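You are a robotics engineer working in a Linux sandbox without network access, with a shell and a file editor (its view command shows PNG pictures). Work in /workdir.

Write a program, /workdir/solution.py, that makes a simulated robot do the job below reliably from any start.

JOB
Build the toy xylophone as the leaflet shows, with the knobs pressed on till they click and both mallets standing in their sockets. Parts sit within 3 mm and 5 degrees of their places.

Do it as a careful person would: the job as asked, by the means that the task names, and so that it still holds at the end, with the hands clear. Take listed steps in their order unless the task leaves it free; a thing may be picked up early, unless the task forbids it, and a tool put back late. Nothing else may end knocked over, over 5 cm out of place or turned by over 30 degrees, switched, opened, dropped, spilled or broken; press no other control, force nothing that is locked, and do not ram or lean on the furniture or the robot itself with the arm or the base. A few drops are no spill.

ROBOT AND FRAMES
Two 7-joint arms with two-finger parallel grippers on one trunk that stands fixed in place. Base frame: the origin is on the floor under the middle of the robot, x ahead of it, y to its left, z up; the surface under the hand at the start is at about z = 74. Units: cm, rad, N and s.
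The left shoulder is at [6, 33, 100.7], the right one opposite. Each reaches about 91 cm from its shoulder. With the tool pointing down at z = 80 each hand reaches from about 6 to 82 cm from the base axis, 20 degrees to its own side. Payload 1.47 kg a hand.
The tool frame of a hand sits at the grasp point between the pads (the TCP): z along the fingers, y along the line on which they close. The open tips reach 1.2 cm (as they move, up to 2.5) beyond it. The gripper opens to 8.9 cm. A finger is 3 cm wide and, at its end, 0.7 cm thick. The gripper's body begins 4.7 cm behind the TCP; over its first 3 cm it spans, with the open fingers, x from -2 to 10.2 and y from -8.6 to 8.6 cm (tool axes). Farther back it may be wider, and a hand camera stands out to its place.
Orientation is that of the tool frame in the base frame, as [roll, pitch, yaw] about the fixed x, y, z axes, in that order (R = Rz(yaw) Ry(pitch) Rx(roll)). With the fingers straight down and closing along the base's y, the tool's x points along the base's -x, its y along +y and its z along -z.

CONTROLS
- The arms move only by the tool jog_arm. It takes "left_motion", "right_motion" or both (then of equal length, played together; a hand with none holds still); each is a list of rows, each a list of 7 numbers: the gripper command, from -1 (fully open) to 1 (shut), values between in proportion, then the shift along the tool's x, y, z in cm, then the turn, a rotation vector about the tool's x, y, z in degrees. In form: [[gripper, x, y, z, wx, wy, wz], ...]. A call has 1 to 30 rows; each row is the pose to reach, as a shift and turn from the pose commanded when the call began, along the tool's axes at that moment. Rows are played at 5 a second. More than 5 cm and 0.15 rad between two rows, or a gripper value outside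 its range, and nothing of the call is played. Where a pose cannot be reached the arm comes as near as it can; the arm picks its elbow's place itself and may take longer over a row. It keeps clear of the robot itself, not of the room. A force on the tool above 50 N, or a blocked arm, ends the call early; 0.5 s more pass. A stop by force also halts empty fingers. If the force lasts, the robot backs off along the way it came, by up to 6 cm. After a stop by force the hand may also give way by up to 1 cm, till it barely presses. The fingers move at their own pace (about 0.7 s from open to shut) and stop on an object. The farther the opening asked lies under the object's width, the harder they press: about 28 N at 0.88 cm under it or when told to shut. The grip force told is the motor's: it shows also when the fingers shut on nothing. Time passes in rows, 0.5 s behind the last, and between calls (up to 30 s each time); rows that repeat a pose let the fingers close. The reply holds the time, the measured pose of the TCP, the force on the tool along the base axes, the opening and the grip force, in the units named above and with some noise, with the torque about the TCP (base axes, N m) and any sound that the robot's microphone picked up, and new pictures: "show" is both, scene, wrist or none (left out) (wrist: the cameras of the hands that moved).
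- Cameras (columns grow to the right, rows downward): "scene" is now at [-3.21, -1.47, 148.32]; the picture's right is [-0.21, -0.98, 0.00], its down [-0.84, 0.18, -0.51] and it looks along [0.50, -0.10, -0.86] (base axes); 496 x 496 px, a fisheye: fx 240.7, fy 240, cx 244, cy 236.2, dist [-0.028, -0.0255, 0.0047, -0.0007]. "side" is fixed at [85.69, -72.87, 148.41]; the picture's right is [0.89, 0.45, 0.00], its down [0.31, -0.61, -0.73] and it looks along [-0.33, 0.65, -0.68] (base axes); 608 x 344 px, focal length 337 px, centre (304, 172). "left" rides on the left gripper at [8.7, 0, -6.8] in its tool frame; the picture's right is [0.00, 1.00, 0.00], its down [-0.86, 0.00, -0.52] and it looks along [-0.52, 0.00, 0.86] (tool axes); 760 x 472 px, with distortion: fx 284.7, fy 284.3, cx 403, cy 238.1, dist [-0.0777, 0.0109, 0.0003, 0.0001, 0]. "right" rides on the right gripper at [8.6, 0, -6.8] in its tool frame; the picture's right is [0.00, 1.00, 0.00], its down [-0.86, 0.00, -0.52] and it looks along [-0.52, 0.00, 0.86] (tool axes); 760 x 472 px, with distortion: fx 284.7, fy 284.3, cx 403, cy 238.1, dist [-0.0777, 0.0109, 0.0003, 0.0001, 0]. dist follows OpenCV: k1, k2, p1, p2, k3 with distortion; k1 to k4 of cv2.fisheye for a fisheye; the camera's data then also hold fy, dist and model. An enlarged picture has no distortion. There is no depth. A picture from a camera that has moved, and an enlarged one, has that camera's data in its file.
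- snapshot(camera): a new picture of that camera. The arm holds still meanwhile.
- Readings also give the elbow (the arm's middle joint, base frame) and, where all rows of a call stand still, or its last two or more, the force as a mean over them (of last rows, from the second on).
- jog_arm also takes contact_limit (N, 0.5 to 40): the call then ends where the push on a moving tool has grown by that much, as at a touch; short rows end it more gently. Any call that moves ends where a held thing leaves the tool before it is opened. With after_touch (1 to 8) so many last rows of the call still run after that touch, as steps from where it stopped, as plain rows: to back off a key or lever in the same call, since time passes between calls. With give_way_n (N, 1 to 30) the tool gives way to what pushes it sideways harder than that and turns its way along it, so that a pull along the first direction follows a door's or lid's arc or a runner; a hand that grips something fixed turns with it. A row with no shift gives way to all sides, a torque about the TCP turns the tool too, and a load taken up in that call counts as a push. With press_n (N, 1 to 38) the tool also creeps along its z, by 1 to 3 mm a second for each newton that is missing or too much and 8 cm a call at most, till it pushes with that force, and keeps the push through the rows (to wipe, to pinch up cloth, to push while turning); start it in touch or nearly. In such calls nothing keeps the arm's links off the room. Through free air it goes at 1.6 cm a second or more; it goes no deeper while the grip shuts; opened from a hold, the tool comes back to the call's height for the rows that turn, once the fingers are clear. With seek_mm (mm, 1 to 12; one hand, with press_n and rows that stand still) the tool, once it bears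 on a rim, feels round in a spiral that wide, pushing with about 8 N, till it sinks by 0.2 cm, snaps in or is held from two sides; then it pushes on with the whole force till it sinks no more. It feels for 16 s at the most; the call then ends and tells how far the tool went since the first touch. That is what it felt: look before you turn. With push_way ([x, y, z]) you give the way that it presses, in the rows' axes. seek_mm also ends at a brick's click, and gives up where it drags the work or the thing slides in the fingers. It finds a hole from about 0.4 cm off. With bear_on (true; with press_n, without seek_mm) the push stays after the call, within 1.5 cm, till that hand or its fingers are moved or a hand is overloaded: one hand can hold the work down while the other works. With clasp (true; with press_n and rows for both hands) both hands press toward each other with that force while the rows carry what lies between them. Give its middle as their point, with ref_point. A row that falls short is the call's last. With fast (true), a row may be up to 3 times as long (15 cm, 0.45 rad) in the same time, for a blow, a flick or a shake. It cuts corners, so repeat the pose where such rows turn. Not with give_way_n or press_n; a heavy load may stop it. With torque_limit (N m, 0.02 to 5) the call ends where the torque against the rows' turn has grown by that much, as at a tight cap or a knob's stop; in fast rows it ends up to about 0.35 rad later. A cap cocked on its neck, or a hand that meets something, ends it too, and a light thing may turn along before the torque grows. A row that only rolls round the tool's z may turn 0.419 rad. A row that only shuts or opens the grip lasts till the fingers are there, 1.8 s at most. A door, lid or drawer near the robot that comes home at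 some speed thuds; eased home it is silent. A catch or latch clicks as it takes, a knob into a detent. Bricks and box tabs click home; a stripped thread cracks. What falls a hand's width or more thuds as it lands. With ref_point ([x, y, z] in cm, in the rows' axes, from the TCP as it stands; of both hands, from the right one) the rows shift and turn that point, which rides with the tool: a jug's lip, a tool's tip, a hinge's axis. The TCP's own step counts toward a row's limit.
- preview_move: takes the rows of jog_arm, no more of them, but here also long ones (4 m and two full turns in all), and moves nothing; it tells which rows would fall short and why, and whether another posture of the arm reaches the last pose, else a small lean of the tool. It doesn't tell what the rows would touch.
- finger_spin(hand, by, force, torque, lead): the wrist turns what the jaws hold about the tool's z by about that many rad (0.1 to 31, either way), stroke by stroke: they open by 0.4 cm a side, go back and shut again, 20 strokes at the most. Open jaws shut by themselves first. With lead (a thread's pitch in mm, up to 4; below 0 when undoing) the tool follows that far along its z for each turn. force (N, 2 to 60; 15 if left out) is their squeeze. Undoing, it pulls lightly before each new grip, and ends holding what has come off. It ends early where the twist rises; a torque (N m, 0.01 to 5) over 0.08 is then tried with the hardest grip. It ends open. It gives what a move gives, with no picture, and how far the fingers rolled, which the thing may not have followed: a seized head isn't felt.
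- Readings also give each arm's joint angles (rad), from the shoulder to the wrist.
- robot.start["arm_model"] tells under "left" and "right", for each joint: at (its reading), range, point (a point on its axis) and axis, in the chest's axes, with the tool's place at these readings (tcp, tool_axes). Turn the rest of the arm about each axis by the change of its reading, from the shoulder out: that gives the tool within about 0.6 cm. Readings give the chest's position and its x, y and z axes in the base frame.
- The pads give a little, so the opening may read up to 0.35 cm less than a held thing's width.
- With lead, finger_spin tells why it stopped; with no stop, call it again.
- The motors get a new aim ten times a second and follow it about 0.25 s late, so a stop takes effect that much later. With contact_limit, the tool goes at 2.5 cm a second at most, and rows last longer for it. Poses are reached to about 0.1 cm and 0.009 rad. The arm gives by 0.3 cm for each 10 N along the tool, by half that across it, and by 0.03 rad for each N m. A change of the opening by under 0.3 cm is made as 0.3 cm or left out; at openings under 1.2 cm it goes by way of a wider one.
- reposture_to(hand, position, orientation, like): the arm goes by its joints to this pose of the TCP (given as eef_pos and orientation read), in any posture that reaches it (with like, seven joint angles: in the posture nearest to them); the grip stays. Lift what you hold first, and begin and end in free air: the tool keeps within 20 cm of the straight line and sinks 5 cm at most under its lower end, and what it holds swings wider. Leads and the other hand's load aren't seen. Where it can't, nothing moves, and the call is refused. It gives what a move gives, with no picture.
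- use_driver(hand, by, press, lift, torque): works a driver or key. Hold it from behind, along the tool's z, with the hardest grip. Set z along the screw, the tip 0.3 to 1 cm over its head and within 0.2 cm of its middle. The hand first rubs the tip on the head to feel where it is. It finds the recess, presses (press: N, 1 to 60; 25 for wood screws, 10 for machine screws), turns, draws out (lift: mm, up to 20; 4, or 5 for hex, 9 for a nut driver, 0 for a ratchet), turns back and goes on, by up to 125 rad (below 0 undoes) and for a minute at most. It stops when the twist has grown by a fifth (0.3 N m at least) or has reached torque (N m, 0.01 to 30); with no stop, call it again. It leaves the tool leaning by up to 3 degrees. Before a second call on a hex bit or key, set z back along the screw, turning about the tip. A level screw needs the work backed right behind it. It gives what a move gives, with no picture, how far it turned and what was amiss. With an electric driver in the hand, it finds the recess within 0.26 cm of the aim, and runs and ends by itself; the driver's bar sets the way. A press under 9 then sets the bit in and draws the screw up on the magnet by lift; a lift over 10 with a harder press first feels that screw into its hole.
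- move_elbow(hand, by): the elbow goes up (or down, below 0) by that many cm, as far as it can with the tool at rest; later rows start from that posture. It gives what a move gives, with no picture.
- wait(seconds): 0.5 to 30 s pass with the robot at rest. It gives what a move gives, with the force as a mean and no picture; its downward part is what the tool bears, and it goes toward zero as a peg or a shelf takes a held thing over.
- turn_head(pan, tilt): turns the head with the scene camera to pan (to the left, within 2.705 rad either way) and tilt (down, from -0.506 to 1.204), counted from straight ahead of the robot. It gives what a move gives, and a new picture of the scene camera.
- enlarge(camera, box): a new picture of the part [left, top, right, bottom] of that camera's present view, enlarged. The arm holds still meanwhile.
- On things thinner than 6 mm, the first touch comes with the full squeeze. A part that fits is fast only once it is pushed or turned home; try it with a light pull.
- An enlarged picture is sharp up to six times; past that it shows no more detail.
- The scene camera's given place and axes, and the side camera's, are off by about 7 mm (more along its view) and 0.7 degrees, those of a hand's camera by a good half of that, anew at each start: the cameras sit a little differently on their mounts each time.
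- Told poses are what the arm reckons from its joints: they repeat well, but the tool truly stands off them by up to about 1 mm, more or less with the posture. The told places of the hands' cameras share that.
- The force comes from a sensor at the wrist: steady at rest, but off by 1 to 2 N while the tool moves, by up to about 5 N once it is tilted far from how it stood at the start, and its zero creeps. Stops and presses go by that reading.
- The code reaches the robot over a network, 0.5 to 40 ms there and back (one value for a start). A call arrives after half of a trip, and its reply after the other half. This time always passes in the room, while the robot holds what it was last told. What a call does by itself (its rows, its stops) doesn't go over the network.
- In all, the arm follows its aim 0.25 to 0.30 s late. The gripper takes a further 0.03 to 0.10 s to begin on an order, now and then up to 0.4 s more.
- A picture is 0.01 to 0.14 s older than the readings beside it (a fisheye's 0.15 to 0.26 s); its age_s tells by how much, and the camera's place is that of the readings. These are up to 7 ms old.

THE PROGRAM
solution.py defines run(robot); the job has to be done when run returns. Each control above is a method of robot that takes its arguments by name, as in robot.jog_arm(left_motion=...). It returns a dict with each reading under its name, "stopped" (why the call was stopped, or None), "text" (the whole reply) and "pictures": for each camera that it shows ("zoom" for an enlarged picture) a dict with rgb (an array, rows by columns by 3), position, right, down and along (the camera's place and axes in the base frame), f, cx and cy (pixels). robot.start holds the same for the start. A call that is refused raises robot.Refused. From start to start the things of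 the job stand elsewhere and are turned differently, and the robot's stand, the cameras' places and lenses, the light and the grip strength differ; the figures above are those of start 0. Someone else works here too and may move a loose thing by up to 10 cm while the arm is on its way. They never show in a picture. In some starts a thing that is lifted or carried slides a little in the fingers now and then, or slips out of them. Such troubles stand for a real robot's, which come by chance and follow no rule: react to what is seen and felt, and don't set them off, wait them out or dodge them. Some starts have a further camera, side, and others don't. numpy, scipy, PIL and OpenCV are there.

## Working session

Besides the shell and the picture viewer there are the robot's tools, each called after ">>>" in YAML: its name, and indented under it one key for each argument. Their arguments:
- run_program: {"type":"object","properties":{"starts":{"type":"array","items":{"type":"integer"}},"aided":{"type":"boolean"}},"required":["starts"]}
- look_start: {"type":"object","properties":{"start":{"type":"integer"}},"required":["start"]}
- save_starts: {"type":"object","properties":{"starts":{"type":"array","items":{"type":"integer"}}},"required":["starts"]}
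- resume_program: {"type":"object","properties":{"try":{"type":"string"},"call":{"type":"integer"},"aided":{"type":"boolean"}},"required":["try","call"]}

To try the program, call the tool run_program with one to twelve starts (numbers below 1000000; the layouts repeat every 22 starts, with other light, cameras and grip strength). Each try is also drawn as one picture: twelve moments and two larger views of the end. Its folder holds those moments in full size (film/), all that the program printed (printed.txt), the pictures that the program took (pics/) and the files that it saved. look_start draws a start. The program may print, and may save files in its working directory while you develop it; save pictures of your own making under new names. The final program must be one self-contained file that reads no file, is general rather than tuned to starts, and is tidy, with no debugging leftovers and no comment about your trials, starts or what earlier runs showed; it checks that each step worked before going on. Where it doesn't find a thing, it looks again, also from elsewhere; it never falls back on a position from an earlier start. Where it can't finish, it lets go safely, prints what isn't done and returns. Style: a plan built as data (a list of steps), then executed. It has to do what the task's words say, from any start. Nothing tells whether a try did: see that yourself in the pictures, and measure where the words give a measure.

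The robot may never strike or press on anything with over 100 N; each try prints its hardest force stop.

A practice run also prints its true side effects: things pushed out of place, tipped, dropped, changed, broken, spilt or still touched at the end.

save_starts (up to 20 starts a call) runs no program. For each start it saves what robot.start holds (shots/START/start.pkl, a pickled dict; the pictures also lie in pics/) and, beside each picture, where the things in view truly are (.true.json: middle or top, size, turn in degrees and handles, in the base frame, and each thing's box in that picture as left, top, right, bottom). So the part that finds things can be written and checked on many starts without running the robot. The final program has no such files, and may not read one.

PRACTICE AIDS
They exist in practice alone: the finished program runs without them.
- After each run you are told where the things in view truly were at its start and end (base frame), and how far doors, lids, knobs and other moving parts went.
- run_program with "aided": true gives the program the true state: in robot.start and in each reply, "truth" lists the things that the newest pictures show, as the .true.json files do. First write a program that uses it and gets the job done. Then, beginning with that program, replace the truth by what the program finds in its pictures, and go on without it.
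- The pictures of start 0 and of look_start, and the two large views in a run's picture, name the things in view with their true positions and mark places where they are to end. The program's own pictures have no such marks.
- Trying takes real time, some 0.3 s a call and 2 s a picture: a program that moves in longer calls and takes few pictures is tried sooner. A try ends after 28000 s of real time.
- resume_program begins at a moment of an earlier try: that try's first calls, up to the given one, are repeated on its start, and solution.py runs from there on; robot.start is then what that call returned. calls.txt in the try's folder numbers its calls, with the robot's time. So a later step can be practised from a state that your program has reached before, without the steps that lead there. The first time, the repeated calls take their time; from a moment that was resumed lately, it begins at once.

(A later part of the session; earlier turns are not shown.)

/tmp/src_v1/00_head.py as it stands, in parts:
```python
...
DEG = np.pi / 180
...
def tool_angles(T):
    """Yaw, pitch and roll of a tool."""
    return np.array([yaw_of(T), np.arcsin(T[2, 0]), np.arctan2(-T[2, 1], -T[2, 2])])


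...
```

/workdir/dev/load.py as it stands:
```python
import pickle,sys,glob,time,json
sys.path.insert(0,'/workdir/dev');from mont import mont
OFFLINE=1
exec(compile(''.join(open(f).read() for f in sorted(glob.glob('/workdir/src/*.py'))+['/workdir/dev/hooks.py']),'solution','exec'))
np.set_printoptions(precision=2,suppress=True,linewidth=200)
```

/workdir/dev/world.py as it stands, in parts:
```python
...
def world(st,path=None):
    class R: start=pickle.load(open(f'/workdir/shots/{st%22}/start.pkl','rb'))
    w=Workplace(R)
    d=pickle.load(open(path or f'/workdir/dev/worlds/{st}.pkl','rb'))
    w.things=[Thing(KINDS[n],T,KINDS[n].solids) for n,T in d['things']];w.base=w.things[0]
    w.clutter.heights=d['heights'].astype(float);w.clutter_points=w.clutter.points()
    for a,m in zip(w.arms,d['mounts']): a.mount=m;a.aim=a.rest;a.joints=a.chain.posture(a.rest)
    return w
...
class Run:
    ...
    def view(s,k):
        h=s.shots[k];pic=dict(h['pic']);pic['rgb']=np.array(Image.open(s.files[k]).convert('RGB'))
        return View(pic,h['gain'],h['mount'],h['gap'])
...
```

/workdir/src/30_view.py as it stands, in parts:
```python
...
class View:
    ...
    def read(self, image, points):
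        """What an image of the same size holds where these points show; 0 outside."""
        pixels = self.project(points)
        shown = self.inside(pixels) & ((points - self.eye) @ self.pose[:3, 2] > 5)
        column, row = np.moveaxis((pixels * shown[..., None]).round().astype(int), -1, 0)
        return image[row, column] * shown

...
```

>>> run_program:
  starts: [26,27,28,30,31,32,33,34,35,37,40,42]

```text
start 26: the program ran to its end; ended at 923 s after 486 calls; force stops 0; side effects: none; picture: runs/016_start26/film.png
truly, at the start (base frame, cm): xylophone base middle [56.7, 1.4, 77.2], turned -89.0 degrees; brown rail middle [69.2, 18.1, 75.5], turned -86.0 degrees; brown rail middle [68.4, -16.4, 75.5], turned -98.0 degrees; red bar middle [57.0, 28.8, 74.5], turned -93.0 degrees; orange bar middle [49.9, -34.7, 74.5], turned -111.0 degrees; yellow bar middle [54.4, 49.1, 74.5], turned 141.0 degrees; green bar middle [52.6, 22.3, 74.5], turned 80.0 degrees; teal bar middle [65.0, -37.8, 74.5], turned -110.0 degrees; blue bar middle [56.5, -18.4, 74.5], turned -91.0 degrees; purple bar middle [83.2, 46.0, 74.5], turned 71.0 degrees; pink bar middle [51.0, -26.9, 74.5], turned -93.0 degrees; white keeper strip middle [74.5, 22.9, 74.5], turned -86.0 degrees; white keeper strip middle [74.2, -13.0, 74.5], turned -86.0 degrees; mallet middle [78.1, -32.1, 82.0], turned 94.0 degrees; mallet middle [83.7, -31.8, 82.0], turned 94.0 degrees; black knob middle [89.9, 28.3, 74.8], turned 87.0 degrees
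truly, at the end (base frame, cm): xylophone base middle [56.7, 1.4, 77.2], turned -89.0 degrees; brown rail middle [60.2, 3.2, 77.1], turned -93.0 degrees; brown rail middle [53.2, 3.1, 77.1], turned -85.0 degrees; red bar middle [56.6, 13.0, 77.4], turned -89.0 degrees; orange bar middle [56.6, 10.2, 77.4], turned -89.0 degrees; yellow bar middle [56.6, 7.4, 77.4], turned 91.0 degrees; green bar middle [56.6, 4.6, 77.4], turned 91.0 degrees; teal bar middle [56.8, 1.8, 77.4], turned -89.0 degrees; blue bar middle [56.8, -1.0, 77.4], turned -89.0 degrees; purple bar middle [56.8, -3.9, 77.4], turned 91.0 degrees; pink bar middle [56.9, -6.6, 77.4], turned -89.0 degrees; white keeper strip middle [60.2, 3.2, 79.0], turned 87.0 degrees; white keeper strip middle [53.2, 3.1, 79.0], turned 95.0 degrees; mallet middle [59.0, -13.0, 83.1], turned 8.0 degrees; mallet middle [55.1, -13.1, 83.1], turned 105.0 degrees; black knob middle [59.5, -9.6, 80.4], turned 165.0 degrees
Setback: the fingers did not get hold of the purple bar.
The xylophone is built.

start 27: the program ran to its end; ended at 806 s after 441 calls; force stops 0; side effects: none; picture: runs/016_start27/film.png
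truly, at the start (base frame, cm): xylophone base middle [46.2, 1.0, 77.2], turned -33.0 degrees; brown rail middle [70.4, 18.7, 75.5], turned -92.0 degrees; brown rail middle [69.4, -15.5, 75.5], turned -90.0 degrees; red bar middle [56.6, 29.9, 74.5], turned -87.0 degrees; orange bar middle [83.5, -32.9, 74.5], turned 46.0 degrees; yellow bar middle [50.4, 39.3, 74.5], turned -97.0 degrees; green bar middle [55.1, 21.2, 74.5], turned -107.0 degrees; teal bar middle [40.8, -26.6, 74.5], turned 38.0 degrees; blue bar middle [56.6, -18.2, 74.5], turned -89.0 degrees; purple bar middle [49.3, 48.3, 74.5], turned 75.0 degrees; pink bar middle [58.2, -29.6, 74.5], turned 115.0 degrees; white keeper strip middle [76.4, 22.1, 74.5], turned -91.0 degrees; white keeper strip middle [74.3, -10.5, 74.5], turned -90.0 degrees; mallet middle [59.2, -37.4, 82.0], turned 66.0 degrees; mallet middle [64.4, -39.7, 82.0], turned 66.0 degrees; black knob middle [85.8, 38.4, 74.8], turned 138.0 degrees
truly, at the end (base frame, cm): xylophone base middle [46.1, 1.0, 77.2], turned -33.0 degrees; brown rail middle [46.6, 4.8, 77.1], turned -37.0 degrees; brown rail middle [42.8, -1.0, 77.1], turned 151.0 degrees; red bar middle [36.4, 7.2, 77.4], turned 148.0 degrees; orange bar middle [38.8, 5.7, 77.4], turned 146.0 degrees; yellow bar middle [41.2, 4.2, 77.4], turned 147.0 degrees; green bar middle [43.5, 2.8, 77.4], turned 147.0 degrees; teal bar middle [45.9, 1.1, 77.4], turned 147.0 degrees; blue bar middle [48.3, -0.4, 77.4], turned -33.0 degrees; purple bar middle [50.6, -1.8, 77.4], turned -33.0 degrees; pink bar middle [53.0, -3.4, 77.4], turned 147.0 degrees; white keeper strip middle [46.6, 4.9, 79.0], turned 143.0 degrees; white keeper strip middle [42.9, -1.0, 79.0], turned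 -29.0 degrees; mallet middle [57.4, -8.4, 83.1], turned 103.0 degrees; mallet middle [59.8, -5.2, 83.1], turned 43.0 degrees; black knob middle [31.6, 5.2, 80.4], turned 142.0 degrees
The xylophone is built.

start 28: the program ran to its end; ended at 939 s after 483 calls; force stops 0; side effects: none; picture: runs/016_start28/film.png
truly, at the start (base frame, cm): xylophone base middle [53.6, -7.9, 77.2], turned -87.0 degrees; brown rail middle [69.4, 7.0, 75.5], turned -91.0 degrees; brown rail middle [77.3, -9.4, 75.5], turned -89.0 degrees; red bar middle [52.1, 18.6, 74.5], turned -97.0 degrees; orange bar middle [64.7, -53.4, 74.5], turned -88.0 degrees; yellow bar middle [47.8, 30.1, 74.5], turned -86.0 degrees; green bar middle [46.4, 12.9, 74.5], turned -97.0 degrees; teal bar middle [39.6, -38.7, 74.5], turned -97.0 degrees; blue bar middle [54.8, -31.0, 74.5], turned -65.0 degrees; purple bar middle [60.8, 42.5, 74.5], turned -83.0 degrees; pink bar middle [76.3, -46.1, 74.5], turned 105.0 degrees; white keeper strip middle [74.0, 8.5, 74.5], turned -90.0 degrees; white keeper strip middle [64.6, -10.7, 74.5], turned 90.0 degrees; mallet middle [67.0, -34.2, 82.0], turned 114.0 degrees; mallet middle [72.1, -31.9, 82.0], turned 114.0 degrees; black knob middle [69.3, 30.6, 74.8], turned -102.0 degrees
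truly, at the end (base frame, cm): xylophone base middle [53.6, -7.9, 77.2], turned -87.0 degrees; brown rail middle [56.9, -6.0, 77.1], turned -91.0 degrees; brown rail middle [50.0, -6.3, 77.1], turned -83.0 degrees; red bar middle [53.0, 3.7, 77.4], turned -88.0 degrees; orange bar middle [53.2, 0.8, 77.4], turned -87.0 degrees; yellow bar middle [53.3, -2.0, 77.4], turned -88.0 degrees; green bar middle [53.5, -4.7, 77.4], turned -87.0 degrees; teal bar middle [53.5, -7.6, 77.4], turned -87.0 degrees; blue bar middle [53.7, -10.4, 77.4], turned -87.0 degrees; purple bar middle [53.8, -13.2, 77.4], turned -87.0 degrees; pink bar middle [54.0, -16.0, 77.4], turned 93.0 degrees; white keeper strip middle [50.0, -6.4, 79.0], turned 97.0 degrees; white keeper strip middle [57.0, -6.0, 79.0], turned 89.0 degrees; mallet middle [56.4, -22.7, 83.1], turned 46.0 degrees; mallet middle [52.5, -22.6, 83.1], turned 129.0 degrees; black knob middle [51.5, -19.1, 80.4], turned -89.0 degrees
Setback: no hand gets over the knob.
The xylophone is built.

start 30: the program ran to its end; ended at 1344 s after 682 calls; force stops 0; side effects: none; picture: runs/016_start30/film.png
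truly, at the start (base frame, cm): xylophone base middle [45.4, 0.3, 77.2], turned 2.0 degrees; brown rail middle [69.3, 40.4, 75.5], turned -179.0 degrees; brown rail middle [65.6, -18.3, 75.5], turned 93.0 degrees; red bar middle [54.9, 23.4, 74.5], turned -95.0 degrees; orange bar middle [49.3, -38.3, 74.5], turned -90.0 degrees; yellow bar middle [60.2, 28.6, 74.5], turned -95.0 degrees; green bar middle [47.0, 18.3, 74.5], turned -90.0 degrees; teal bar middle [51.6, -48.3, 74.5], turned 89.0 degrees; blue bar middle [55.2, -17.6, 74.5], turned -88.0 degrees; purple bar middle [42.3, 33.0, 74.5], turned 180.0 degrees; pink bar middle [52.4, -31.4, 74.5], turned -125.0 degrees; white keeper strip middle [74.0, 13.5, 74.5], turned -90.0 degrees; white keeper strip middle [72.8, -17.0, 74.5], turned -94.0 degrees; mallet middle [68.4, -37.0, 82.0], turned 75.0 degrees; mallet middle [73.8, -38.4, 82.0], turned 75.0 degrees; black knob middle [67.8, 7.8, 74.8], turned -73.0 degrees
truly, at the end (base frame, cm): xylophone base middle [45.4, 0.3, 77.2], turned 2.0 degrees; brown rail middle [43.5, 3.7, 77.1], turned 179.0 degrees; brown rail middle [43.8, -3.2, 77.1], turned 6.0 degrees; red bar middle [33.9, -0.2, 77.4], turned -177.0 degrees; orange bar middle [36.7, -0.1, 77.4], turned 2.0 degrees; yellow bar middle [39.4, 0.1, 77.4], turned -178.0 degrees; green bar middle [42.3, 0.2, 77.4], turned -177.0 degrees; teal bar middle [45.0, 0.3, 77.4], turned -177.0 degrees; blue bar middle [47.8, 0.5, 77.4], turned 2.0 degrees; purple bar middle [50.6, 0.6, 77.4], turned 2.0 degrees; pink bar middle [53.4, 0.7, 77.4], turned 3.0 degrees; white keeper strip middle [43.5, 3.7, 79.0], turned 179.0 degrees; white keeper strip middle [43.8, -3.2, 79.0], turned -174.0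 degrees; mallet middle [60.3, -1.2, 83.1], turned 74.0 degrees; mallet middle [60.1, 3.1, 83.1], turned -155.0 degrees; black knob middle [56.4, 3.4, 80.4], turned 16.0 degrees
Setback: the red bar is not in the fingers as it should be.
Setback: the knob is not in the fingers as it should be.
Setback: the knob is not in the fingers as it should be.
Setback: the knob is not in the fingers as it should be.
Setback: the knob is not in the fingers as it should be.
The xylophone is built.

start 31: the program ran to its end; ended at 1294 s after 644 calls; force stops 0; side effects: none; picture: runs/016_start31/film.png
truly, at the start (base frame, cm): xylophone base middle [48.3, -3.1, 77.2], turned -74.0 degrees; brown rail middle [68.1, 14.5, 75.5], turned -88.0 degrees; brown rail middle [67.2, -22.5, 75.5], turned -90.0 degrees; red bar middle [56.1, 23.2, 74.5], turned -85.0 degrees; orange bar middle [53.0, -32.4, 74.5], turned -52.0 degrees; yellow bar middle [45.6, 35.3, 74.5], turned -34.0 degrees; green bar middle [55.4, 17.9, 74.5], turned -92.0 degrees; teal bar middle [62.3, -47.7, 74.5], turned 91.0 degrees; blue bar middle [56.5, -24.0, 74.5], turned -90.0 degrees; purple bar middle [58.0, 49.6, 74.5], turned -34.0 degrees; pink bar middle [63.1, -1.3, 74.5], turned -10.0 degrees; white keeper strip middle [72.8, 12.8, 74.5], turned -95.0 degrees; white keeper strip middle [90.0, -32.4, 74.5], turned -78.0 degrees; mallet middle [68.4, -40.7, 82.0], turned 89.0 degrees; mallet middle [74.0, -40.8, 82.0], turned 89.0 degrees; black knob middle [82.0, 29.3, 74.8], turned 136.0 degrees
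truly, at the end (base frame, cm): xylophone base middle [48.3, -3.1, 77.2], turned -74.0 degrees; brown rail middle [51.2, -0.5, 77.1], turned -78.0 degrees; brown rail middle [44.5, -2.4, 77.1], turned -70.0 degrees; red bar middle [45.2, 8.0, 77.4], turned -74.0 degrees; orange bar middle [46.0, 5.3, 77.4], turned -74.0 degrees; yellow bar middle [46.7, 2.6, 77.4], turned -74.0 degrees; green bar middle [47.5, 0.0, 77.4], turned -74.0 degrees; teal bar middle [48.3, -2.8, 77.4], turned 106.0 degrees; blue bar middle [49.0, -5.4, 77.4], turned -74.0 degrees; purple bar middle [49.7, -8.2, 77.4], turned -74.0 degrees; pink bar middle [50.5, -10.9, 77.4], turned 106.0 degrees; white keeper strip middle [51.1, -0.5, 79.0], turned 102.0 degrees; white keeper strip middle [44.5, -2.3, 79.0], turned -70.0 degrees; mallet middle [54.3, -16.9, 83.1], turned -37.0 degrees; mallet middle [50.5, -17.6, 83.1], turned 94.0 degrees; black knob middle [53.8, -13.0, 80.4], turned 113.0 degrees
Setback: the fingers did not get hold of the orange bar.
Setback: the keeper strip is not in the fingers as it should be.
Setback: the knob does not go into its seat.
The xylophone is built.

start 32: the program ran to its end; ended at 1347 s after 672 calls; force stops 0; side effects: none; picture: runs/016_start32/film.png
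truly, at the start (base frame, cm): xylophone base middle [47.1, 7.0, 77.2], turned -156.0 degrees; brown rail middle [68.9, 21.5, 75.5], turned -91.0 degrees; brown rail middle [69.5, -8.1, 75.5], turned -93.0 degrees; red bar middle [36.4, 26.5, 74.5], turned -84.0 degrees; orange bar middle [42.2, -25.7, 74.5], turned -97.0 degrees; yellow bar middle [53.4, 27.9, 74.5], turned 107.0 degrees; green bar middle [81.5, 39.5, 74.5], turned 148.0 degrees; teal bar middle [56.9, -36.4, 74.5], turned 114.0 degrees; blue bar middle [86.3, -27.1, 74.5], turned 153.0 degrees; purple bar middle [36.7, 38.9, 74.5], turned -28.0 degrees; pink bar middle [46.6, -15.6, 74.5], turned -93.0 degrees; white keeper strip middle [73.7, 24.7, 74.5], turned -90.0 degrees; white keeper strip middle [73.3, -9.7, 74.5], turned -89.0 degrees; mallet middle [70.3, -30.9, 82.0], turned 83.0 degrees; mallet middle [75.9, -31.6, 82.0], turned 83.0 degrees; black knob middle [51.2, 48.0, 74.8], turned -103.0 degrees
truly, at the end (base frame, cm): xylophone base middle [47.1, 7.1, 77.2], turned -156.0 degrees; brown rail middle [47.3, 10.9, 77.1], turned 28.0 degrees; brown rail middle [50.1, 4.6, 77.1], turned -160.0 degrees; red bar middle [57.6, 11.8, 77.4], turned -156.0 degrees; orange bar middle [55.1, 10.6, 77.4], turned 24.0 degrees; yellow bar middle [52.4, 9.5, 77.4], turned 24.0 degrees; green bar middle [50.0, 8.4, 77.4], turned 24.0 degrees; teal bar middle [47.4, 7.2, 77.4], turned -156.0 degrees; blue bar middle [44.9, 6.0, 77.4], turned 25.0 degrees; purple bar middle [42.3, 4.9, 77.4], turned -155.0 degrees; pink bar middle [39.8, 3.7, 77.4], turned -156.0 degrees; white keeper strip middle [47.2, 10.9, 79.0], turned 28.0 degrees; white keeper strip middle [50.1, 4.6, 79.0], turned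 20.0 degrees; mallet middle [34.5, -0.8, 83.1], turned -3.0 degrees; mallet middle [32.8, 2.9, 83.1], turned 179.0 degrees; black knob middle [62.1, 9.0, 80.4], turned -152.0 degrees
Setback: the fingers did not get hold of the orange bar.
Setback: the fingers did not get hold of the blue bar.
Setback: the left arm was stopped: stopped in row 13 (left hand): the held thing left the tool; the commanded pose is now the measured one.
The xylophone is built.

start 33: the program ran to its end; ended at 1926 s after 840 calls; force stops 0; side effects: none; picture: runs/016_start33/film.png
truly, at the start (base frame, cm): xylophone base middle [51.2, 7.3, 77.2], turned -96.0 degrees; brown rail middle [69.0, 23.5, 75.5], turned -90.0 degrees; brown rail middle [70.8, -8.6, 75.5], turned -95.0 degrees; red bar middle [51.1, 34.1, 74.5], turned -85.0 degrees; orange bar middle [50.7, -25.6, 74.5], turned -97.0 degrees; yellow bar middle [46.1, 49.7, 74.5], turned 154.0 degrees; green bar middle [48.8, 27.5, 74.5], turned -88.0 degrees; teal bar middle [50.2, -31.6, 74.5], turned 100.0 degrees; blue bar middle [61.6, -18.8, 74.5], turned 90.0 degrees; purple bar middle [68.3, 46.7, 74.5], turned 6.0 degrees; pink bar middle [65.5, -26.9, 74.5], turned 108.0 degrees; white keeper strip middle [74.9, 21.0, 74.5], turned -88.0 degrees; white keeper strip middle [75.9, -11.2, 74.5], turned 88.0 degrees; mallet middle [74.3, -30.2, 82.0], turned 88.0 degrees; mallet middle [79.9, -30.3, 82.0], turned 88.0 degrees; black knob middle [64.3, 19.2, 74.8], turned 40.0 degrees
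truly, at the end (base frame, cm): xylophone base middle [51.2, 7.3, 77.2], turned -96.0 degrees; brown rail middle [54.8, 8.7, 77.1], turned -100.0 degrees; brown rail middle [47.9, 9.4, 77.1], turned -92.0 degrees; red bar middle [52.4, 18.7, 77.4], turned -96.0 degrees; orange bar middle [52.1, 15.9, 77.4], turned -96.0 degrees; yellow bar middle [51.8, 13.2, 77.4], turned 84.0 degrees; green bar middle [51.4, 10.4, 77.4], turned -96.0 degrees; teal bar middle [51.2, 7.6, 77.4], turned 84.0 degrees; blue bar middle [50.9, 4.8, 77.4], turned 84.0 degrees; purple bar middle [50.6, 2.0, 77.4], turned -96.0 degrees; pink bar middle [50.3, -0.8, 77.4], turned 84.0 degrees; white keeper strip middle [54.8, 8.7, 79.0], turned 80.0 degrees; white keeper strip middle [47.9, 9.4, 79.0], turned -92.0 degrees; mallet middle [74.3, -30.2, 82.0], turned 88.0 degrees; mallet middle [79.9, -30.3, 82.0], turned 88.0 degrees; black knob middle [57.0, 21.3, 80.4], turned -73.0 degrees
Setback: the fingers did not get hold of the orange bar.
Setback: the knob is not in the fingers as it should be.
Setback: the right arm was stopped: None.
Setback: the knob is not where it was.
Setback: no knob was found within reach.
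Setback: the fingers did not get hold of the knob.
Setback: the fingers did not get hold of the knob.
Setback: the fingers did not get hold of the knob.
Setback: the fingers did not get hold of the knob.
Setback: the fingers did not get hold of the knob.
Setback: the fingers did not get hold of the knob.
Setback: the fingers did not get hold of the knob.
Setback: the fingers did not get hold of the knob.
Setback: the fingers did not get hold of the knob.
Stopped: no knob could be fitted. Not fitted: knob, mallet

start 34: the program ran to its end; ended at 911 s after 491 calls; force stops 0; side effects: none; picture: runs/016_start34/film.png
truly, at the start (base frame, cm): xylophone base middle [44.6, -5.0, 77.2], turned 143.0 degrees; brown rail middle [65.4, 11.9, 75.5], turned -92.0 degrees; brown rail middle [70.8, -16.4, 75.5], turned -89.0 degrees; red bar middle [87.6, 30.5, 74.5], turned 37.0 degrees; orange bar middle [83.5, -35.7, 74.5], turned 57.0 degrees; yellow bar middle [62.7, 44.2, 74.5], turned 109.0 degrees; green bar middle [39.7, 38.8, 74.5], turned -16.0 degrees; teal bar middle [54.8, -43.1, 74.5], turned -76.0 degrees; blue bar middle [54.5, -24.1, 74.5], turned -82.0 degrees; purple bar middle [42.6, 23.5, 74.5], turned -155.0 degrees; pink bar middle [39.1, -24.5, 74.5], turned -81.0 degrees; white keeper strip middle [71.7, 13.4, 74.5], turned -79.0 degrees; white keeper strip middle [74.0, -18.5, 74.5], turned -90.0 degrees; mallet middle [67.4, -38.3, 82.0], turned 98.0 degrees; mallet middle [73.0, -37.5, 82.0], turned 98.0 degrees; black knob middle [64.5, 30.3, 74.8], turned 143.0 degrees
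truly, at the end (base frame, cm): xylophone base middle [44.7, -5.0, 77.2], turned 143.0 degrees; brown rail middle [48.1, -3.2, 77.1], turned -33.0 degrees; brown rail middle [44.0, -8.8, 77.1], turned 139.0 degrees; red bar middle [53.9, -11.9, 77.4], turned -37.0 degrees; orange bar middle [51.7, -10.2, 77.4], turned 143.0 degrees; yellow bar middle [49.4, -8.5, 77.4], turned -37.0 degrees; green bar middle [47.2, -6.8, 77.4], turned 143.0 degrees; teal bar middle [44.9, -5.1, 77.4], turned -37.0 degrees; blue bar middle [42.7, -3.5, 77.4], turned -37.0 degrees; purple bar middle [40.4, -1.8, 77.4], turned 143.0 degrees; pink bar middle [38.2, -0.1, 77.4], turned -36.0 degrees; white keeper strip middle [48.1, -3.3, 79.0], turned -33.0 degrees; white keeper strip middle [44.0, -8.8, 79.0], turned -41.0 degrees; mallet middle [31.9, 2.2, 83.1], turned 82.0 degrees; mallet middle [34.3, 5.6, 83.1], turned 115.0 degrees; black knob middle [34.2, -0.4, 80.4], turned 53.0 degrees
Setback: the left arm was stopped: stopped in row 5 (left hand): the held thing left the tool; the commanded pose is now the measured one.
The xylophone is built.

start 35: the program ran to its end; ended at 859 s after 501 calls; force stops 0; side effects: none; picture: runs/016_start35/film.png
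truly, at the start (base frame, cm): xylophone base middle [57.1, 8.3, 77.2], turned -91.0 degrees; brown rail middle [68.3, 24.6, 75.5], turned -96.0 degrees; brown rail middle [68.9, -8.0, 75.5], turned -98.0 degrees; red bar middle [53.9, 34.2, 74.5], turned -95.0 degrees; orange bar middle [44.9, -22.4, 74.5], turned -18.0 degrees; yellow bar middle [59.5, 52.6, 74.5], turned 146.0 degrees; green bar middle [53.9, 29.2, 74.5], turned -89.0 degrees; teal bar middle [65.7, -30.9, 74.5], turned 58.0 degrees; blue bar middle [57.1, -14.0, 74.5], turned -81.0 degrees; purple bar middle [58.8, 40.6, 74.5], turned -73.0 degrees; pink bar middle [58.5, -22.8, 74.5], turned -88.0 degrees; white keeper strip middle [75.0, 24.1, 74.5], turned -96.0 degrees; white keeper strip middle [74.6, -10.8, 74.5], turned -91.0 degrees; mallet middle [82.3, -25.5, 82.0], turned 66.0 degrees; mallet middle [87.4, -27.8, 82.0], turned 66.0 degrees; black knob middle [69.2, 42.2, 74.8], turned -4.0 degrees
truly, at the end (base frame, cm): xylophone base middle [57.2, 8.3, 77.2], turned -91.0 degrees; brown rail middle [60.7, 10.0, 77.1], turned 85.0 degrees; brown rail middle [53.8, 10.1, 77.1], turned -87.0 degrees; red bar middle [57.5, 19.8, 77.4], turned -90.0 degrees; orange bar middle [57.4, 17.1, 77.4], turned 89.0 degrees; yellow bar middle [57.3, 14.2, 77.4], turned 88.0 degrees; green bar middle [57.3, 11.5, 77.4], turned -92.0 degrees; teal bar middle [57.2, 8.6, 77.4], turned 89.0 degrees; blue bar middle [57.2, 5.8, 77.4], turned -91.0 degrees; purple bar middle [57.0, 3.0, 77.4], turned -91.0 degrees; pink bar middle [57.0, 0.2, 77.4], turned -91.0 degrees; white keeper strip middle [60.7, 10.0, 79.0], turned 85.0 degrees; white keeper strip middle [53.7, 10.1, 79.0], turned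 92.0 degrees; mallet middle [58.6, -6.4, 83.1], turned 23.0 degrees; mallet middle [55.1, -6.4, 83.1], turned 77.0 degrees; black knob middle [54.3, -2.7, 80.4], turned 171.0 degrees
The xylophone is built.

start 37: the program ran to its end; ended at 1225 s after 614 calls; force stops 0; side effects: none; picture: runs/016_start37/film.png
truly, at the start (base frame, cm): xylophone base middle [46.6, -4.1, 77.2], turned -149.0 degrees; brown rail middle [77.4, 10.9, 75.5], turned 92.0 degrees; brown rail middle [68.5, -4.1, 75.5], turned -88.0 degrees; red bar middle [63.8, 18.3, 74.5], turned -121.0 degrees; orange bar middle [50.6, -32.6, 74.5], turned -91.0 degrees; yellow bar middle [70.2, 33.2, 74.5], turned -102.0 degrees; green bar middle [53.1, 43.7, 74.5], turned 75.0 degrees; teal bar middle [35.5, -38.5, 74.5], turned -91.0 degrees; blue bar middle [54.1, -22.7, 74.5], turned -94.0 degrees; purple bar middle [41.5, 24.2, 74.5], turned 73.0 degrees; pink bar middle [82.0, -44.2, 74.5], turned -148.0 degrees; white keeper strip middle [73.8, 13.0, 74.5], turned -90.0 degrees; white keeper strip middle [74.6, -18.5, 74.5], turned -91.0 degrees; mallet middle [68.7, -42.0, 82.0], turned 62.0 degrees; mallet middle [73.6, -44.6, 82.0], turned 62.0 degrees; black knob middle [88.3, 41.4, 74.8], turned 127.0 degrees
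truly, at the end (base frame, cm): xylophone base middle [46.6, -4.1, 77.2], turned -149.0 degrees; brown rail middle [46.2, -0.3, 77.1], turned -145.0 degrees; brown rail middle [49.8, -6.2, 77.1], turned -153.0 degrees; red bar middle [56.4, 1.7, 77.4], turned -149.0 degrees; orange bar middle [54.0, 0.4, 77.4], turned 31.0 degrees; yellow bar middle [51.6, -1.0, 77.4], turned -149.0 degrees; green bar middle [49.2, -2.6, 77.4], turned 31.0 degrees; teal bar middle [46.7, -3.9, 77.4], turned 31.0 degrees; blue bar middle [44.4, -5.4, 77.4], turned 31.0 degrees; purple bar middle [42.0, -6.8, 77.4], turned 31.0 degrees; pink bar middle [39.6, -8.3, 77.4], turned -149.0 degrees; white keeper strip middle [46.3, -0.3, 79.0], turned -145.0 degrees; white keeper strip middle [49.8, -6.2, 79.0], turned 27.0 degrees; mallet middle [34.8, -13.2, 83.1], turned 61.0 degrees; mallet middle [32.8, -9.8, 83.1], turned 180.0 degrees; black knob middle [35.7, -7.6, 80.4], turned 130.0 degrees
Setback: the fingers did not get hold of the knob.
The xylophone is built.

start 40: the program ran to its end; ended at 929 s after 496 calls; force stops 0; side effects: none; picture: runs/016_start40/film.png
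truly, at the start (base frame, cm): xylophone base middle [49.1, -11.7, 77.2], turned -176.0 degrees; brown rail middle [69.3, 12.4, 75.5], turned -84.0 degrees; brown rail middle [69.2, -18.5, 75.5], turned -92.0 degrees; red bar middle [51.9, 27.5, 74.5], turned -76.0 degrees; orange bar middle [42.2, -38.4, 74.5], turned -125.0 degrees; yellow bar middle [49.5, 40.3, 74.5], turned 79.0 degrees; green bar middle [54.1, 4.4, 74.5], turned -128.0 degrees; teal bar middle [45.3, -48.4, 74.5], turned -93.0 degrees; blue bar middle [86.2, -34.6, 74.5], turned 148.0 degrees; purple bar middle [69.5, 35.3, 74.5], turned 99.0 degrees; pink bar middle [54.5, -27.2, 74.5], turned 72.0 degrees; white keeper strip middle [76.4, 12.6, 74.5], turned -94.0 degrees; white keeper strip middle [74.6, -18.9, 74.5], turned -92.0 degrees; mallet middle [63.2, -38.3, 82.0], turned 75.0 degrees; mallet middle [68.6, -39.7, 82.0], turned 75.0 degrees; black knob middle [65.0, 45.4, 74.8], turned 96.0 degrees
truly, at the end (base frame, cm): xylophone base middle [49.1, -11.7, 77.2], turned -176.0 degrees; brown rail middle [50.6, -8.1, 77.1], turned 8.0 degrees; brown rail middle [51.1, -15.0, 77.1], turned 0.0 degrees; red bar middle [60.7, -10.9, 77.4], turned -176.0 degrees; orange bar middle [57.9, -11.0, 77.4], turned 4.0 degrees; yellow bar middle [55.1, -11.3, 77.4], turned 4.0 degrees; green bar middle [52.3, -11.5, 77.4], turned -176.0 degrees; teal bar middle [49.5, -11.6, 77.4], turned 4.0 degrees; blue bar middle [46.7, -11.8, 77.4], turned 5.0 degrees; purple bar middle [43.9, -11.9, 77.4], turned 4.0 degrees; pink bar middle [41.1, -12.1, 77.4], turned -176.0 degrees; white keeper strip middle [50.6, -8.1, 79.0], turned -172.0 degrees; white keeper strip middle [51.1, -15.0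, 79.0], turned 0.0 degrees; mallet middle [34.8, -14.8, 83.1], turned 124.0 degrees; mallet middle [34.3, -10.7, 83.1], turned 116.0 degrees; black knob middle [37.9, -9.8, 80.4], turned -90.0 degrees
Setback: no hand gets over the knob.
The xylophone is built.

start 42: the program ran to its end; ended at 1248 s after 598 calls; force stops 0; side effects: none; picture: runs/016_start42/film.png
truly, at the start (base frame, cm): xylophone base middle [46.2, -8.0, 77.2], turned -59.0 degrees; brown rail middle [67.9, 14.0, 75.5], turned -95.0 degrees; brown rail middle [65.8, -15.2, 75.5], turned -79.0 degrees; red bar middle [35.1, 18.8, 74.5], turned 153.0 degrees; orange bar middle [51.4, -40.2, 74.5], turned -87.0 degrees; yellow bar middle [62.3, 42.7, 74.5], turned -142.0 degrees; green bar middle [49.3, 26.0, 74.5], turned -59.0 degrees; teal bar middle [47.8, -50.8, 74.5], turned 97.0 degrees; blue bar middle [62.4, -46.4, 74.5], turned 175.0 degrees; purple bar middle [90.7, 19.7, 74.5], turned 27.0 degrees; pink bar middle [55.7, -33.9, 74.5], turned 111.0 degrees; white keeper strip middle [74.0, 10.7, 74.5], turned -88.0 degrees; white keeper strip middle [73.7, -27.5, 74.5], turned -95.0 degrees; mallet middle [68.2, -49.9, 82.0], turned 107.0 degrees; mallet middle [73.6, -48.2, 82.0], turned 107.0 degrees; black knob middle [49.0, 34.3, 74.8], turned 16.0 degrees
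truly, at the end (base frame, cm): xylophone base middle [46.2, -8.0, 77.2], turned -59.0 degrees; brown rail middle [42.4, -8.3, 77.1], turned -55.0 degrees; brown rail middle [48.3, -4.7, 77.1], turned -63.0 degrees; red bar middle [40.3, 1.9, 77.4], turned 122.0 degrees; orange bar middle [41.7, -0.5, 77.4], turned -58.0 degrees; yellow bar middle [43.2, -3.0, 77.4], turned 121.0 degrees; green bar middle [44.6, -5.2, 77.4], turned -59.0 degrees; teal bar middle [46.1, -7.6, 77.4], turned 121.0 degrees; blue bar middle [47.5, -10.1, 77.4], turned -59.0 degrees; purple bar middle [48.9, -12.5, 77.4], turned 121.0 degrees; pink bar middle [50.3, -14.9, 77.4], turned 121.0 degrees; white keeper strip middle [42.3, -8.3, 79.0], turned 125.0 degrees; white keeper strip middle [48.3, -4.8, 79.0], turned -63.0 degrees; mallet middle [52.3, -21.8, 83.1], turned 138.0 degrees; mallet middle [55.7, -19.6, 83.1], turned 158.0 degrees; black knob middle [34.9, 2.1, 80.4], turned 22.0 degrees
Setback: the right arm was stopped: stopped in row 7 (right hand): the held thing left the tool; the commanded pose is now the measured one.
Setback: the fingers did not get hold of the orange bar.
Setback: the left arm finds no clear way.
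Setback: the fingers did not get hold of the keeper strip.
The xylophone is built.
```

```bash
cd /workdir; for s in 26 27 28 30 31 32 33 34 35 37 40 42; do echo "== $s snaps $(grep -c 'heard: snap' runs/016_start$s/log.txt): $(grep -A1 'heard: snap' runs/016_start$s/log.txt | grep ' press' | sed -E 's/.*press (\[[^]]*\]).*/\1/' | tr '\n' ' ') | mallets: $(awk '/MOVE mallet/{f=1} f' runs/016_start$s/log.txt | grep -E 'seated|lower| tap' | sed -E 's/^\[[^]]*\] +//; s/ \[.*//' | tr '\n' ';')"; done; grep -E "joints off|swing|care" runs/016_*/log.txt | cut -c6-200
```

```text
== 26 snaps 4: [ 0.7  0.4 28. ] [ 0.7  0.4 24.2] [ 0.2 -0.4 14. ] [ 0.9  0.1 27.9]  | mallets: lower -0.03;seated 0.84 0.18 0.2 tilt 1.09 ;lower -0.3;seated 0.89 0.16 0.24 tilt 0.88 ;
== 27 snaps 4: [-1.1  0.3 22.2] [ 0.6  0.1 25.5] [ 1.2 -1.3 18.6] [ 0.   0.1 27.1]  | mallets: lower -0.3;seated 0.84 0.15 0.16 tilt 1.83 ;lower -0.3;seated 0.9 0.18 0.22 tilt 0.82 ;
== 28 snaps 4: [ 1.3  0.  27.6] [ 0.2 -1.2 23.7] [ 1.  -1.  17.4] [ 0.5 -0.3 27.8]  | mallets: lower -0.3;seated 0.88 0.18 0.17 tilt 0.94 ;lower -0.3;seated 0.89 0.2 0.19 tilt 1.01 ;
== 30 snaps 4: [ 0.  -0.1 14.9] [ 1.1 -0.4 14.1] [-0.1  0.2 27.6] [-0.9 -0.3 15.1]  | mallets: lower -0.3;seated 0.9 0.11 0.26 tilt 1.41 ;lower -0.11;seated 0.89 0.2 0.18 tilt 0.91 ;
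== 31 snaps 4: [-1.5  0.  12.9] [-0.4  0.7 25.4] [ 1.1 -0.7 13.5] [ 1.4 -1.1 22.7]  | mallets: lower -0.1;seated 0.87 0.2 0.18 tilt 0.94 ;lower -0.06;seated 0.89 0.15 0.15 tilt 1.15 ;
== 32 snaps 4: [ 0.5  0.3 22.2] [ 1.4 -0.3 24.3] [-2.6  2.2 30.7] [-0.1  0.9 19.9]  | mallets: lower -0.3;seated 0.93 0.02 0.14 tilt 0.07 ;lower -0.11;seated 0.91 0.03 0.08 tilt 0.06 ;
== 33 snaps 3: [-0.4  0.4 30.6] [-0.3 -0.4 12.4] [ 0.5 -0.9 19.9]  | mallets: 
== 34 snaps 4: [-0.3  0.2 20.2] [-0.8  0.4 28.6] [ 1.4 -0.2 22.5] [ 0.9 -1.4 17. ]  | mallets: lower -0.3;seated 0.93 0.19 0.21 tilt 0.77 ;lower -0.09;seated 0.89 0.22 0.14 tilt 0.82 ;
== 35 snaps 4: [ 1.8  0.2 15.4] [ 0.9  0.2 22.8] [ 0.6 -0.2 13.2] [ 1.8 -1.5 14.8]  | mallets: lower 2.2;lower 2.48;lower 2.25;lower -0.3;seated 0.86 0.26 0.19 tilt 1.14 ;lower 2.28;lower -0.3;seated 0.9 0.21 0.18 tilt 1.13 ;
== 37 snaps 4: [ 1.2  0.3 15. ] [ 1.1 -0.3 23.4] [ 0.3  0.3 21.9] [-0.3  0.1 12.4]  | mallets: lower -0.06;seated 0.93 0.18 0.02 tilt 1.41 ;lower 0.01;seated 0.9 0.21 0.03 tilt 0.96 ;
== 40 snaps 4: [ 1.5 -0.5 17.3] [-0.4  0.4 11.9] [ 0.5  0.3 21.8] [-0.7 -0.6 25.7]  | mallets: lower -0.16;seated 0.92 0.26 0.16 tilt 0.98 ;lower -0.09;seated 0.9 0.12 0.13 tilt 0.45 ;
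== 42 snaps 4: [-1.8  0.  26.6] [-0.1  1.  20.4] [ 1.7 -1.7 12.6] [ 1.1 -1.9 16.4]  | mallets: lower -0.3;seated 0.91 0.25 0.3 tilt 1.2 ;lower -0.3;seated 0.89 0.25 0.26 tilt 1.01 ;
016_start27/log.txt:[425|c215|s62]   care 0.6
016_start28/log.txt:[790|c411|s104]   swing left 1 [ 0.61 -0.15  0.06  2.23 -0.5   0.7   1.  ] [ 49.04   5.   101.77]
016_start28/log.txt:[830|c425|s110]   care 0.6
016_start28/log.txt:[835|c427|s111]   care 0.6
016_start30/log.txt:[771|c401|s114]   care 0.2
016_start30/log.txt:[873|c448|s131]   care 0.2
016_start30/log.txt:[886|c450|s132]   care 0.6
016_start30/log.txt:[1094|c560|s162]   care 0.6
016_start30/log.txt:[1098|c562|s163]   care 0.2
016_start30/log.txt:[1101|c563|s163]   joints off [-0.81 -0.22  1.6   2.43 -0.49  0.36  1.26] [-0.8  -0.27  1.58  2.44 -0.37  0.34  1.17]
016_start30/log.txt:[1102|c564|s164]   care 0.6
016_start30/log.txt:[1202|c607|s179]   care 0.6
016_start30/log.txt:[1206|c609|s180]   care 0.2
016_start30/log.txt:[1210|c611|s181]   care 0.6
016_start31/log.txt:[808|c387|s113]   care 0.2
016_start31/log.txt:[834|c389|s114]   care 0.6
016_start32/log.txt:[280|c127|s43]   care 0.2
016_start32/log.txt:[588|c273|s81]   joints off [-0.75 -0.53  0.34  2.11  0.17  1.53 -0.45] [-0.37 -0.49  0.07  2.12  0.04  1.51 -0.31]
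016_start32/log.txt:[891|c427|s125]   joints off [ 0.07 -0.43 -0.05  2.07 -0.02  1.5   0.02] [-0.11 -0.43  0.08  2.08  0.04  1.49 -0.03]
016_start33/log.txt:[275|c123|s42]   care 0.6
016_start33/log.txt:[780|c401|s117]   care 0.6
016_start33/log.txt:[1062|c529|s162]   care 0.6
016_start33/log.txt:[1162|c566|s176]   care 0.6
016_start33/log.txt:[1259|c603|s190]   care 0.6
016_start33/log.txt:[1368|c640|s204]   care 0.6
016_start33/log.txt:[1474|c677|s218]   care 0.6
016_start33/log.txt:[1575|c714|s232]   care 0.6
016_start33/log.txt:[1681|c751|s246]   care 0.6
016_start33/log.txt:[1786|c788|s260]   care 0.6
016_start33/log.txt:[1877|c825|s274]   care 0.6
016_start34/log.txt:[201|c86|s26]   swing left 1 [ 1.05  0.35 -0.63  2.3  -2.06  0.13  2.54] [51.16 12.   79.36]
016_start37/log.txt:[956|c478|s125]   care 0.6
016_start37/log.txt:[960|c480|s126]   care 0.2
016_start37/log.txt:[964|c482|s127]   care 0.6
016_start40/log.txt:[358|c176|s51]   joints off [-0.69 -0.68  1.82  2.66 -0.13  0.05  1.42] [-0.67 -0.71  1.85  2.66  0.09  0.05  1.25]
016_start42/log.txt:[137|c56|s22]   swing left 1 [ 0.59 -0.15  0.08  2.23 -0.5   0.7   1.  ] [ 49.04   5.   101.77]
016_start42/log.txt:[196|c70|s28]   care 0.6
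016_start42/log.txt:[205|c74|s30]   care 0.6
016_start42/log.txt:[354|c150|s52]   swing left 1 [ 0.6  -0.15  0.07  2.23 -0.5   0.7   1.  ] [ 49.04   5.   101.77]
016_start42/log.txt:[379|c162|s57]   care 0.2
016_start42/log.txt:[396|c164|s58]   care 0.6
016_start42/log.txt:[592|c266|s86]   care 0.6
016_start42/log.txt:[614|c275|s87]   care 0.2
016_start42/log.txt:[636|c286|s92]   swing left 1 [ 0.61 -0.15  0.06  2.22 -0.5   0.7   1.  ] [ 49.04   5.   101.77]
016_start42/log.txt:[718|c315|s102]   care 0.6
016_start42/log.txt:[836|c377|s118]   swing left 1 [ 0.59 -0.15  0.07  2.23 -0.5   0.69  1.  ] [ 49.04   5.   101.77]
```

```bash
cd /workdir && awk '/MOVE knob/{f=1} f' runs/016_start33/log.txt | grep -vE " press |misfit|  base " | cut -c1-210 | head -90
```

```text
[595|c302|s91] MOVE knob l c2 p0 o0 64,19 >57,21
[601|c305|s92]  at pick 0.9 [ 0.09  0.09 -0.   -0.    0.    0.02] [0.03 0.03] wide 0.9
[606|c308|s92]  gap 1.77 [ 0.  -0.1 -0.2]
[609|c310|s93]  held 0.74 [-0.01  0.01 -0.05  0.    0.02  0.  ] true 
[615|c312|s94]  held 0.87 [-0.03  0.01 -0.08  0.    0.03  0.01] true 
[617|c314|s95]  held 0.85 [-0.02  0.01 -0.08  0.    0.05  0.  ] true 
[620|c316|s95]  lower 0.48 [ 0.1  0.6 -0.3]
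[631|c323|s96]  tap left 0.21
[636|c328|s96]   ! left  ['heard: snap'] [-0.5  0.4 30.7]
[644|c332|s96] MOVE knob l c2 p0 o0 64,34 >48,22
[650|c335|s97]  at pick 0.9 [ 0.03 -0.02 -0.   -0.    0.    0.22] [0.03 0.03] wide 0.9
[655|c338|s97]  gap 1.8 [0.  0.  0.1]
[658|c340|s98]  held 0.87 [-0.02  0.01 -0.07  0.   -0.   -0.02] true 
[664|c342|s99]  held 0.87 [-0.03  0.01 -0.08  0.    0.   -0.  ] true 
[666|c344|s100]  held 0.86 [-0.02  0.   -0.07  0.    0.03 -0.01] true 
[669|c346|s100]  lower 0.55 [-0.2  0.2  0. ]
[671|c348|s101]  held 0.86 [-0.02  0.   -0.07  0.    0.02 -0.  ] true 
[673|c350|s102]  held 0.85 [-0.02  0.01 -0.07  0.    0.03 -0.  ] true 
[676|c352|s102]  lower 0.25 [-0.2  0.   0. ]
[687|c359|s103]  tap left 0.2
[689|c361|s103]   ! left  ['heard: snap'] [-0.3 -0.4 12.5]
[696|c365|s103] MOVE knob l c3 p0 o0 59,45 >52,-4
[702|c368|s104]  at pick 0.9 [ 0.03 -0.05 -0.   -0.   -0.    0.08] [0.03 0.03] wide 0.9
[708|c371|s104]  gap 1.77 [ 0.1 -0.1  0. ]
[710|c373|s105]  held 0.87 [-0.02  0.01 -0.08  0.    0.01  0.01] true 
[716|c375|s106]  held 0.0 [0. 0. 0. 0. 0. 0.] true 
[716|c375|s106] TROUBLE the knob is not in the fingers as it should be
[764|c399|s116] stock ['knob'] base 0.9 []
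[764|c399|s116]  leads 0.49@[ 71. -64.  76.] 0.33@[23. -0. 81.] 0.21@[65. 67. 77.] 0.18@[ 82. -62.  78.] 0.15@[ 64. -47.  79.] 0.00@[59. 45. 75.] 0.00@[52. -4. 80.] 0.00@[47. -3. 80.]
[780|c401|s117]   care 0.6
[792|c407|s119]  study [ 71.2  -64.16  75.81] merit 0.53 [ 71.32 -64.49  75.41] tilt 128.46 yaw 51.26 tidy False 
[800|c408|s119]   ! right  ["right hand out of reach, approached as far as the arm can: row 16 (row 16: the arm would meet the robot's body; short by 3.9 cm and 0.035 rad)"] [0.6 0.3 0.9]
[800|c408|s119] TROUBLE the right arm was stopped: None
[844|c431|s129] stock ['knob'] base 0.9 []
[844|c431|s129]  leads 0.50@[ 71. -64.  76.] 0.31@[ 64. -48.  80.] 0.21@[22.  1. 81.] 0.00@[51. -4. 80.] 0.00@[47. -3. 80.] 0.00@[ 53. -54.  79.]
[871|c439|s132]  study [ 71.09 -63.72  75.89] merit 0.58 [ 71.32 -64.47  75.41] tilt 131.84 yaw 61.43 tidy False 
[871|c439|s132] MOVE knob r c4 p-60 o2 r-180 72,-64 LAY >45,-25
[885|c442|s133]  at pick 0.51 [ 0.06  0.41  0.    0.    0.   -2.02] [0.03 0.04] wide 0.51
[885|c442|s133] TROUBLE the knob is not where it was
[931|c465|s143] stock ['knob'] base 0.91 []
[931|c465|s143]  leads 0.53@[ 71. -64.  75.] 0.49@[ 71. -63.  76.] 0.27@[ 63. -47.  78.] 0.23@[ 64. -55.  77.] 0.21@[23. -0. 82.] 0.17@[ 53. -48.  79.] 0.10@[ 53. -54.  78.] 0.00@[52. -4. 80.]
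[950|c468|s144]  study [ 71.03 -64.22  74.91] merit 0.51 [ 71.33 -64.63  75.05] tilt 47.27 yaw 174.07 tidy False 
[962|c472|s145]  study [ 70.68 -63.16  76.21] merit 0.54 [ 71.28 -64.66  74.91] tilt 90.0 yaw 175.16 tidy False 
[962|c472|s145] MOVE knob l c3 p10 o-0 76,39 >52,-4
[967|c473|s145]   ! left  ['heard: thud, thud'] [ 0.5 -0.3  0.2]
[972|c475|s146]  at pick 0.89 [ 0.03 -0.03 -0.   -0.   -0.   -0.25] [0.03 0.03] wide 0.89
[978|c478|s146]  gap 1.8 [ 0.5 -0.1  0.3]
[980|c480|s147]  held 0.88 [ 0.04  0.01 -0.05  0.    0.   -0.02] true 
[985|c482|s148]  held 0.81 [ 0.04  0.01 -0.05  0.    0.01  0.01] true 
[988|c484|s149]  held 0.79 [ 0.04  0.01 -0.06 -0.    0.04  0.01] true 
[991|c486|s149]  lower 0.63 [-0.2 -0.1  0.1]
[993|c488|s150]  held 0.77 [ 0.04  0.01 -0.06 -0.    0.03  0.  ] true 
[995|c490|s151]  held 0.73 [ 0.03  0.   -0.06 -0.    0.04  0.01] true 
[998|c492|s151]  lower 0.25 [-0.1  0.1  0.2]
[1009|c499|s152]  tap left 0.21
[1013|c503|s152]   ! left  ['heard: snap'] [ 0.8 -1.1 19.9]
[1020|c507|s152] TROUBLE no knob was found within reach
[1062|c529|s162] stock [] base 0.9 [('knob', array([45.9, 26.7]))]
[1062|c529|s162]  leads 0.80@[46. 27. 75.] 0.78@[46. 27. 75.] 0.46@[ 71. -64.  76.] 0.32@[ 82. -62.  78.] 0.29@[ 63. -54.  78.] 0.21@[23. -3. 81.] 0.05@[ 51. -54.  78.] 0.00@[47. -4. 80.]
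[1062|c529|s162]   care 0.6
[1087|c536|s165]  study [46.03 26.8  74.85] merit 0.95 [46.11 26.77 74.91] tilt 90.0 yaw -44.41 tidy False 
[1087|c536|s165] MOVE knob l c8 p90 o-2 r-63 46,27 LAY >70,24
[1111|c539|s166]  at pick 0.78 [ 0.08 -0.1  -0.01 -0.    0.   -0.21] [0.04 0.04] wide 0.78
[1115|c541|s166]  gap 2.58 [0.1 0.3 1. ]
[1117|c543|s166] TROUBLE the fingers did not get hold of the knob
[1162|c566|s176] stock [] base 0.9 []
[1162|c566|s176]  leads 0.92@[46. 27. 75.] 0.80@[46. 27. 75.] 0.50@[ 71. -64.  76.] 0.32@[ 64. -48.  80.] 0.24@[23.  3. 81.] 0.00@[ 54. -53.  79.] 0.00@[47. -3. 80.]
[1162|c566|s176]   care 0.6
[1190|c573|s179]  study [46.05 26.73 74.91] merit 0.94 [46.1  26.78 74.91] tilt 90.0 yaw -43.28 tidy False 
[1190|c573|s179] MOVE knob l c9 p90 o-2 r-63 45,27 LAY >65,36
[1208|c576|s180]  at pick 0.8 [ 0.1  -0.13 -0.01  0.    0.   -1.45] [0.04 0.04] wide 0.8
[1211|c578|s180]  gap 2.58 [0.1 0.  1. ]
[1214|c580|s180] TROUBLE the fingers did not get hold of the knob
[1259|c603|s190] stock [] base 0.9 []
[1259|c603|s190]  leads 0.80@[46. 27. 75.] 0.45@[ 71. -64.  76.] 0.33@[ 63. -54.  78.] 0.32@[ 63. -47.  79.] 0.26@[ 63. -47.  80.] 0.19@[23. -0. 82.] 0.18@[ 53. -48.  78.] 0.05@[ 53. -54.  78.]
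[1259|c603|s190]   care 0.6
[1289|c610|s193]  study [46.   26.78 74.85] merit 0.95 [46.09 26.77 74.91] tilt 90.0 yaw -45.08 tidy False 
[1289|c610|s193] MOVE knob l c8 p90 o-2 r-63 45,27 LAY >70,24
[1315|c613|s194]  at pick 0.8 [ 0.05 -0.12 -0.01  0.    0.    0.06] [0.04 0.04] wide 0.8
[1319|c615|s194]  gap 2.58 [ 0.9 -0.3  0.1]
[1321|c617|s194] TROUBLE the fingers did not get hold of the knob
[1368|c640|s204] stock [] base 0.91 []
[1368|c640|s204]  leads 0.73@[46. 27. 75.] 0.65@[46. 27. 75.] 0.43@[ 63. -48.  78.] 0.43@[ 71. -63.  76.] 0.40@[ 53. -42.  79.] 0.33@[ 53. -42.  78.] 0.27@[ 63. -54.  78.] 0.21@[ 82. -62.  78.]
[1368|c640|s204]   care 0.6
[1397|c647|s207]  study [46.02 26.72 74.91] merit 0.93 [46.11 26.76 74.91] tilt 90.0 yaw -45.05 tidy False 
[1397|c647|s207] MOVE knob l c9 p90 o-2 r-63 46,27 LAY >70,24
[1423|c650|s208]  at pick 0.85 [ 0.05 -0.11 -0.01  0.    0.    0.05] [0.04 0.04] wide 0.85
[1427|c652|s208]  gap 2.58 [ 0.5 -0.3  0.7]
[1429|c654|s208] TROUBLE the fingers did not get hold of the knob
[1474|c677|s218] stock [] base 0.9 []
```

```bash
cd /workdir && cat dev/viz.py | head -40; cat > /tmp/s.py <<'EOF'
exec(open('/workdir/dev/world.py').read())
R=Run('016_start33')
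for k in (105,106,107,166): print(k,R.shots[k]['gap'],R.shots[k]['aim'][:3,3],tool_angles(R.shots[k]['aim'])/DEG)
ims=[np.uint8(np.clip(R.view(k).rgb,0,255)) for k in (105,106,107,166)]
Image.fromarray(np.vstack([np.hstack(ims[:2]),np.hstack(ims[2:])])).save('dev/a.png')
EOF
python3 /tmp/s.py
```

```text
def overlay(v,items,scene=(),reach=3,S=3,crop=True,lines=False):
    im=cv2.resize(np.clip(v.rgb,0,255).astype(np.uint8),None,fx=S,fy=S,interpolation=cv2.INTER_CUBIC);allp=[]
    for T,sol in items:
        sc=list(scene)+[i for i in items if i[1] is not sol or i[0] is not T]
        for p in clear_outline(v,T,sol,sc,3.0 if len(sol)<5 else 5.0)[1]: cv2.circle(im,tuple(((p+.5)*S).astype(int)),1,(255,255,255),-1);allp.append(p)
        m=match(v,T,sol,sc,reach)
        for p,e,n in zip(v.project(apply(T,m.points)),m.errors(T),m.normals):
            q=((p+.5)*S).astype(int);cv2.line(im,tuple(q),tuple((q-n*e*S*5).astype(int)),(255,0,0),1);cv2.circle(im,tuple(q),1,(0,0,255),-1)
    if crop and allp:
        a=np.maximum(0,(np.min(allp,0)-15)*S).astype(int);b=((np.max(allp,0)+15)*S).astype(int);im=im[a[1]:b[1],a[0]:b[0]]
    return im
def labelim(v):
    return np.array(list(COLOURS.values())+[(255,0,255)],np.uint8)[v.labels]
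105 1.77 [59.4  44.55 82.83] [37.82 -0.   -0.  ]
106 0.0 [52.47 -4.02 86.41] [-96.03   0.01  -0.  ]
107 0.0 [ 41.  33. 110.] [-0.  0. -0.]
166 2.58 [46.43 26.45 82.89] [-44.41   0.    -0.  ]
```

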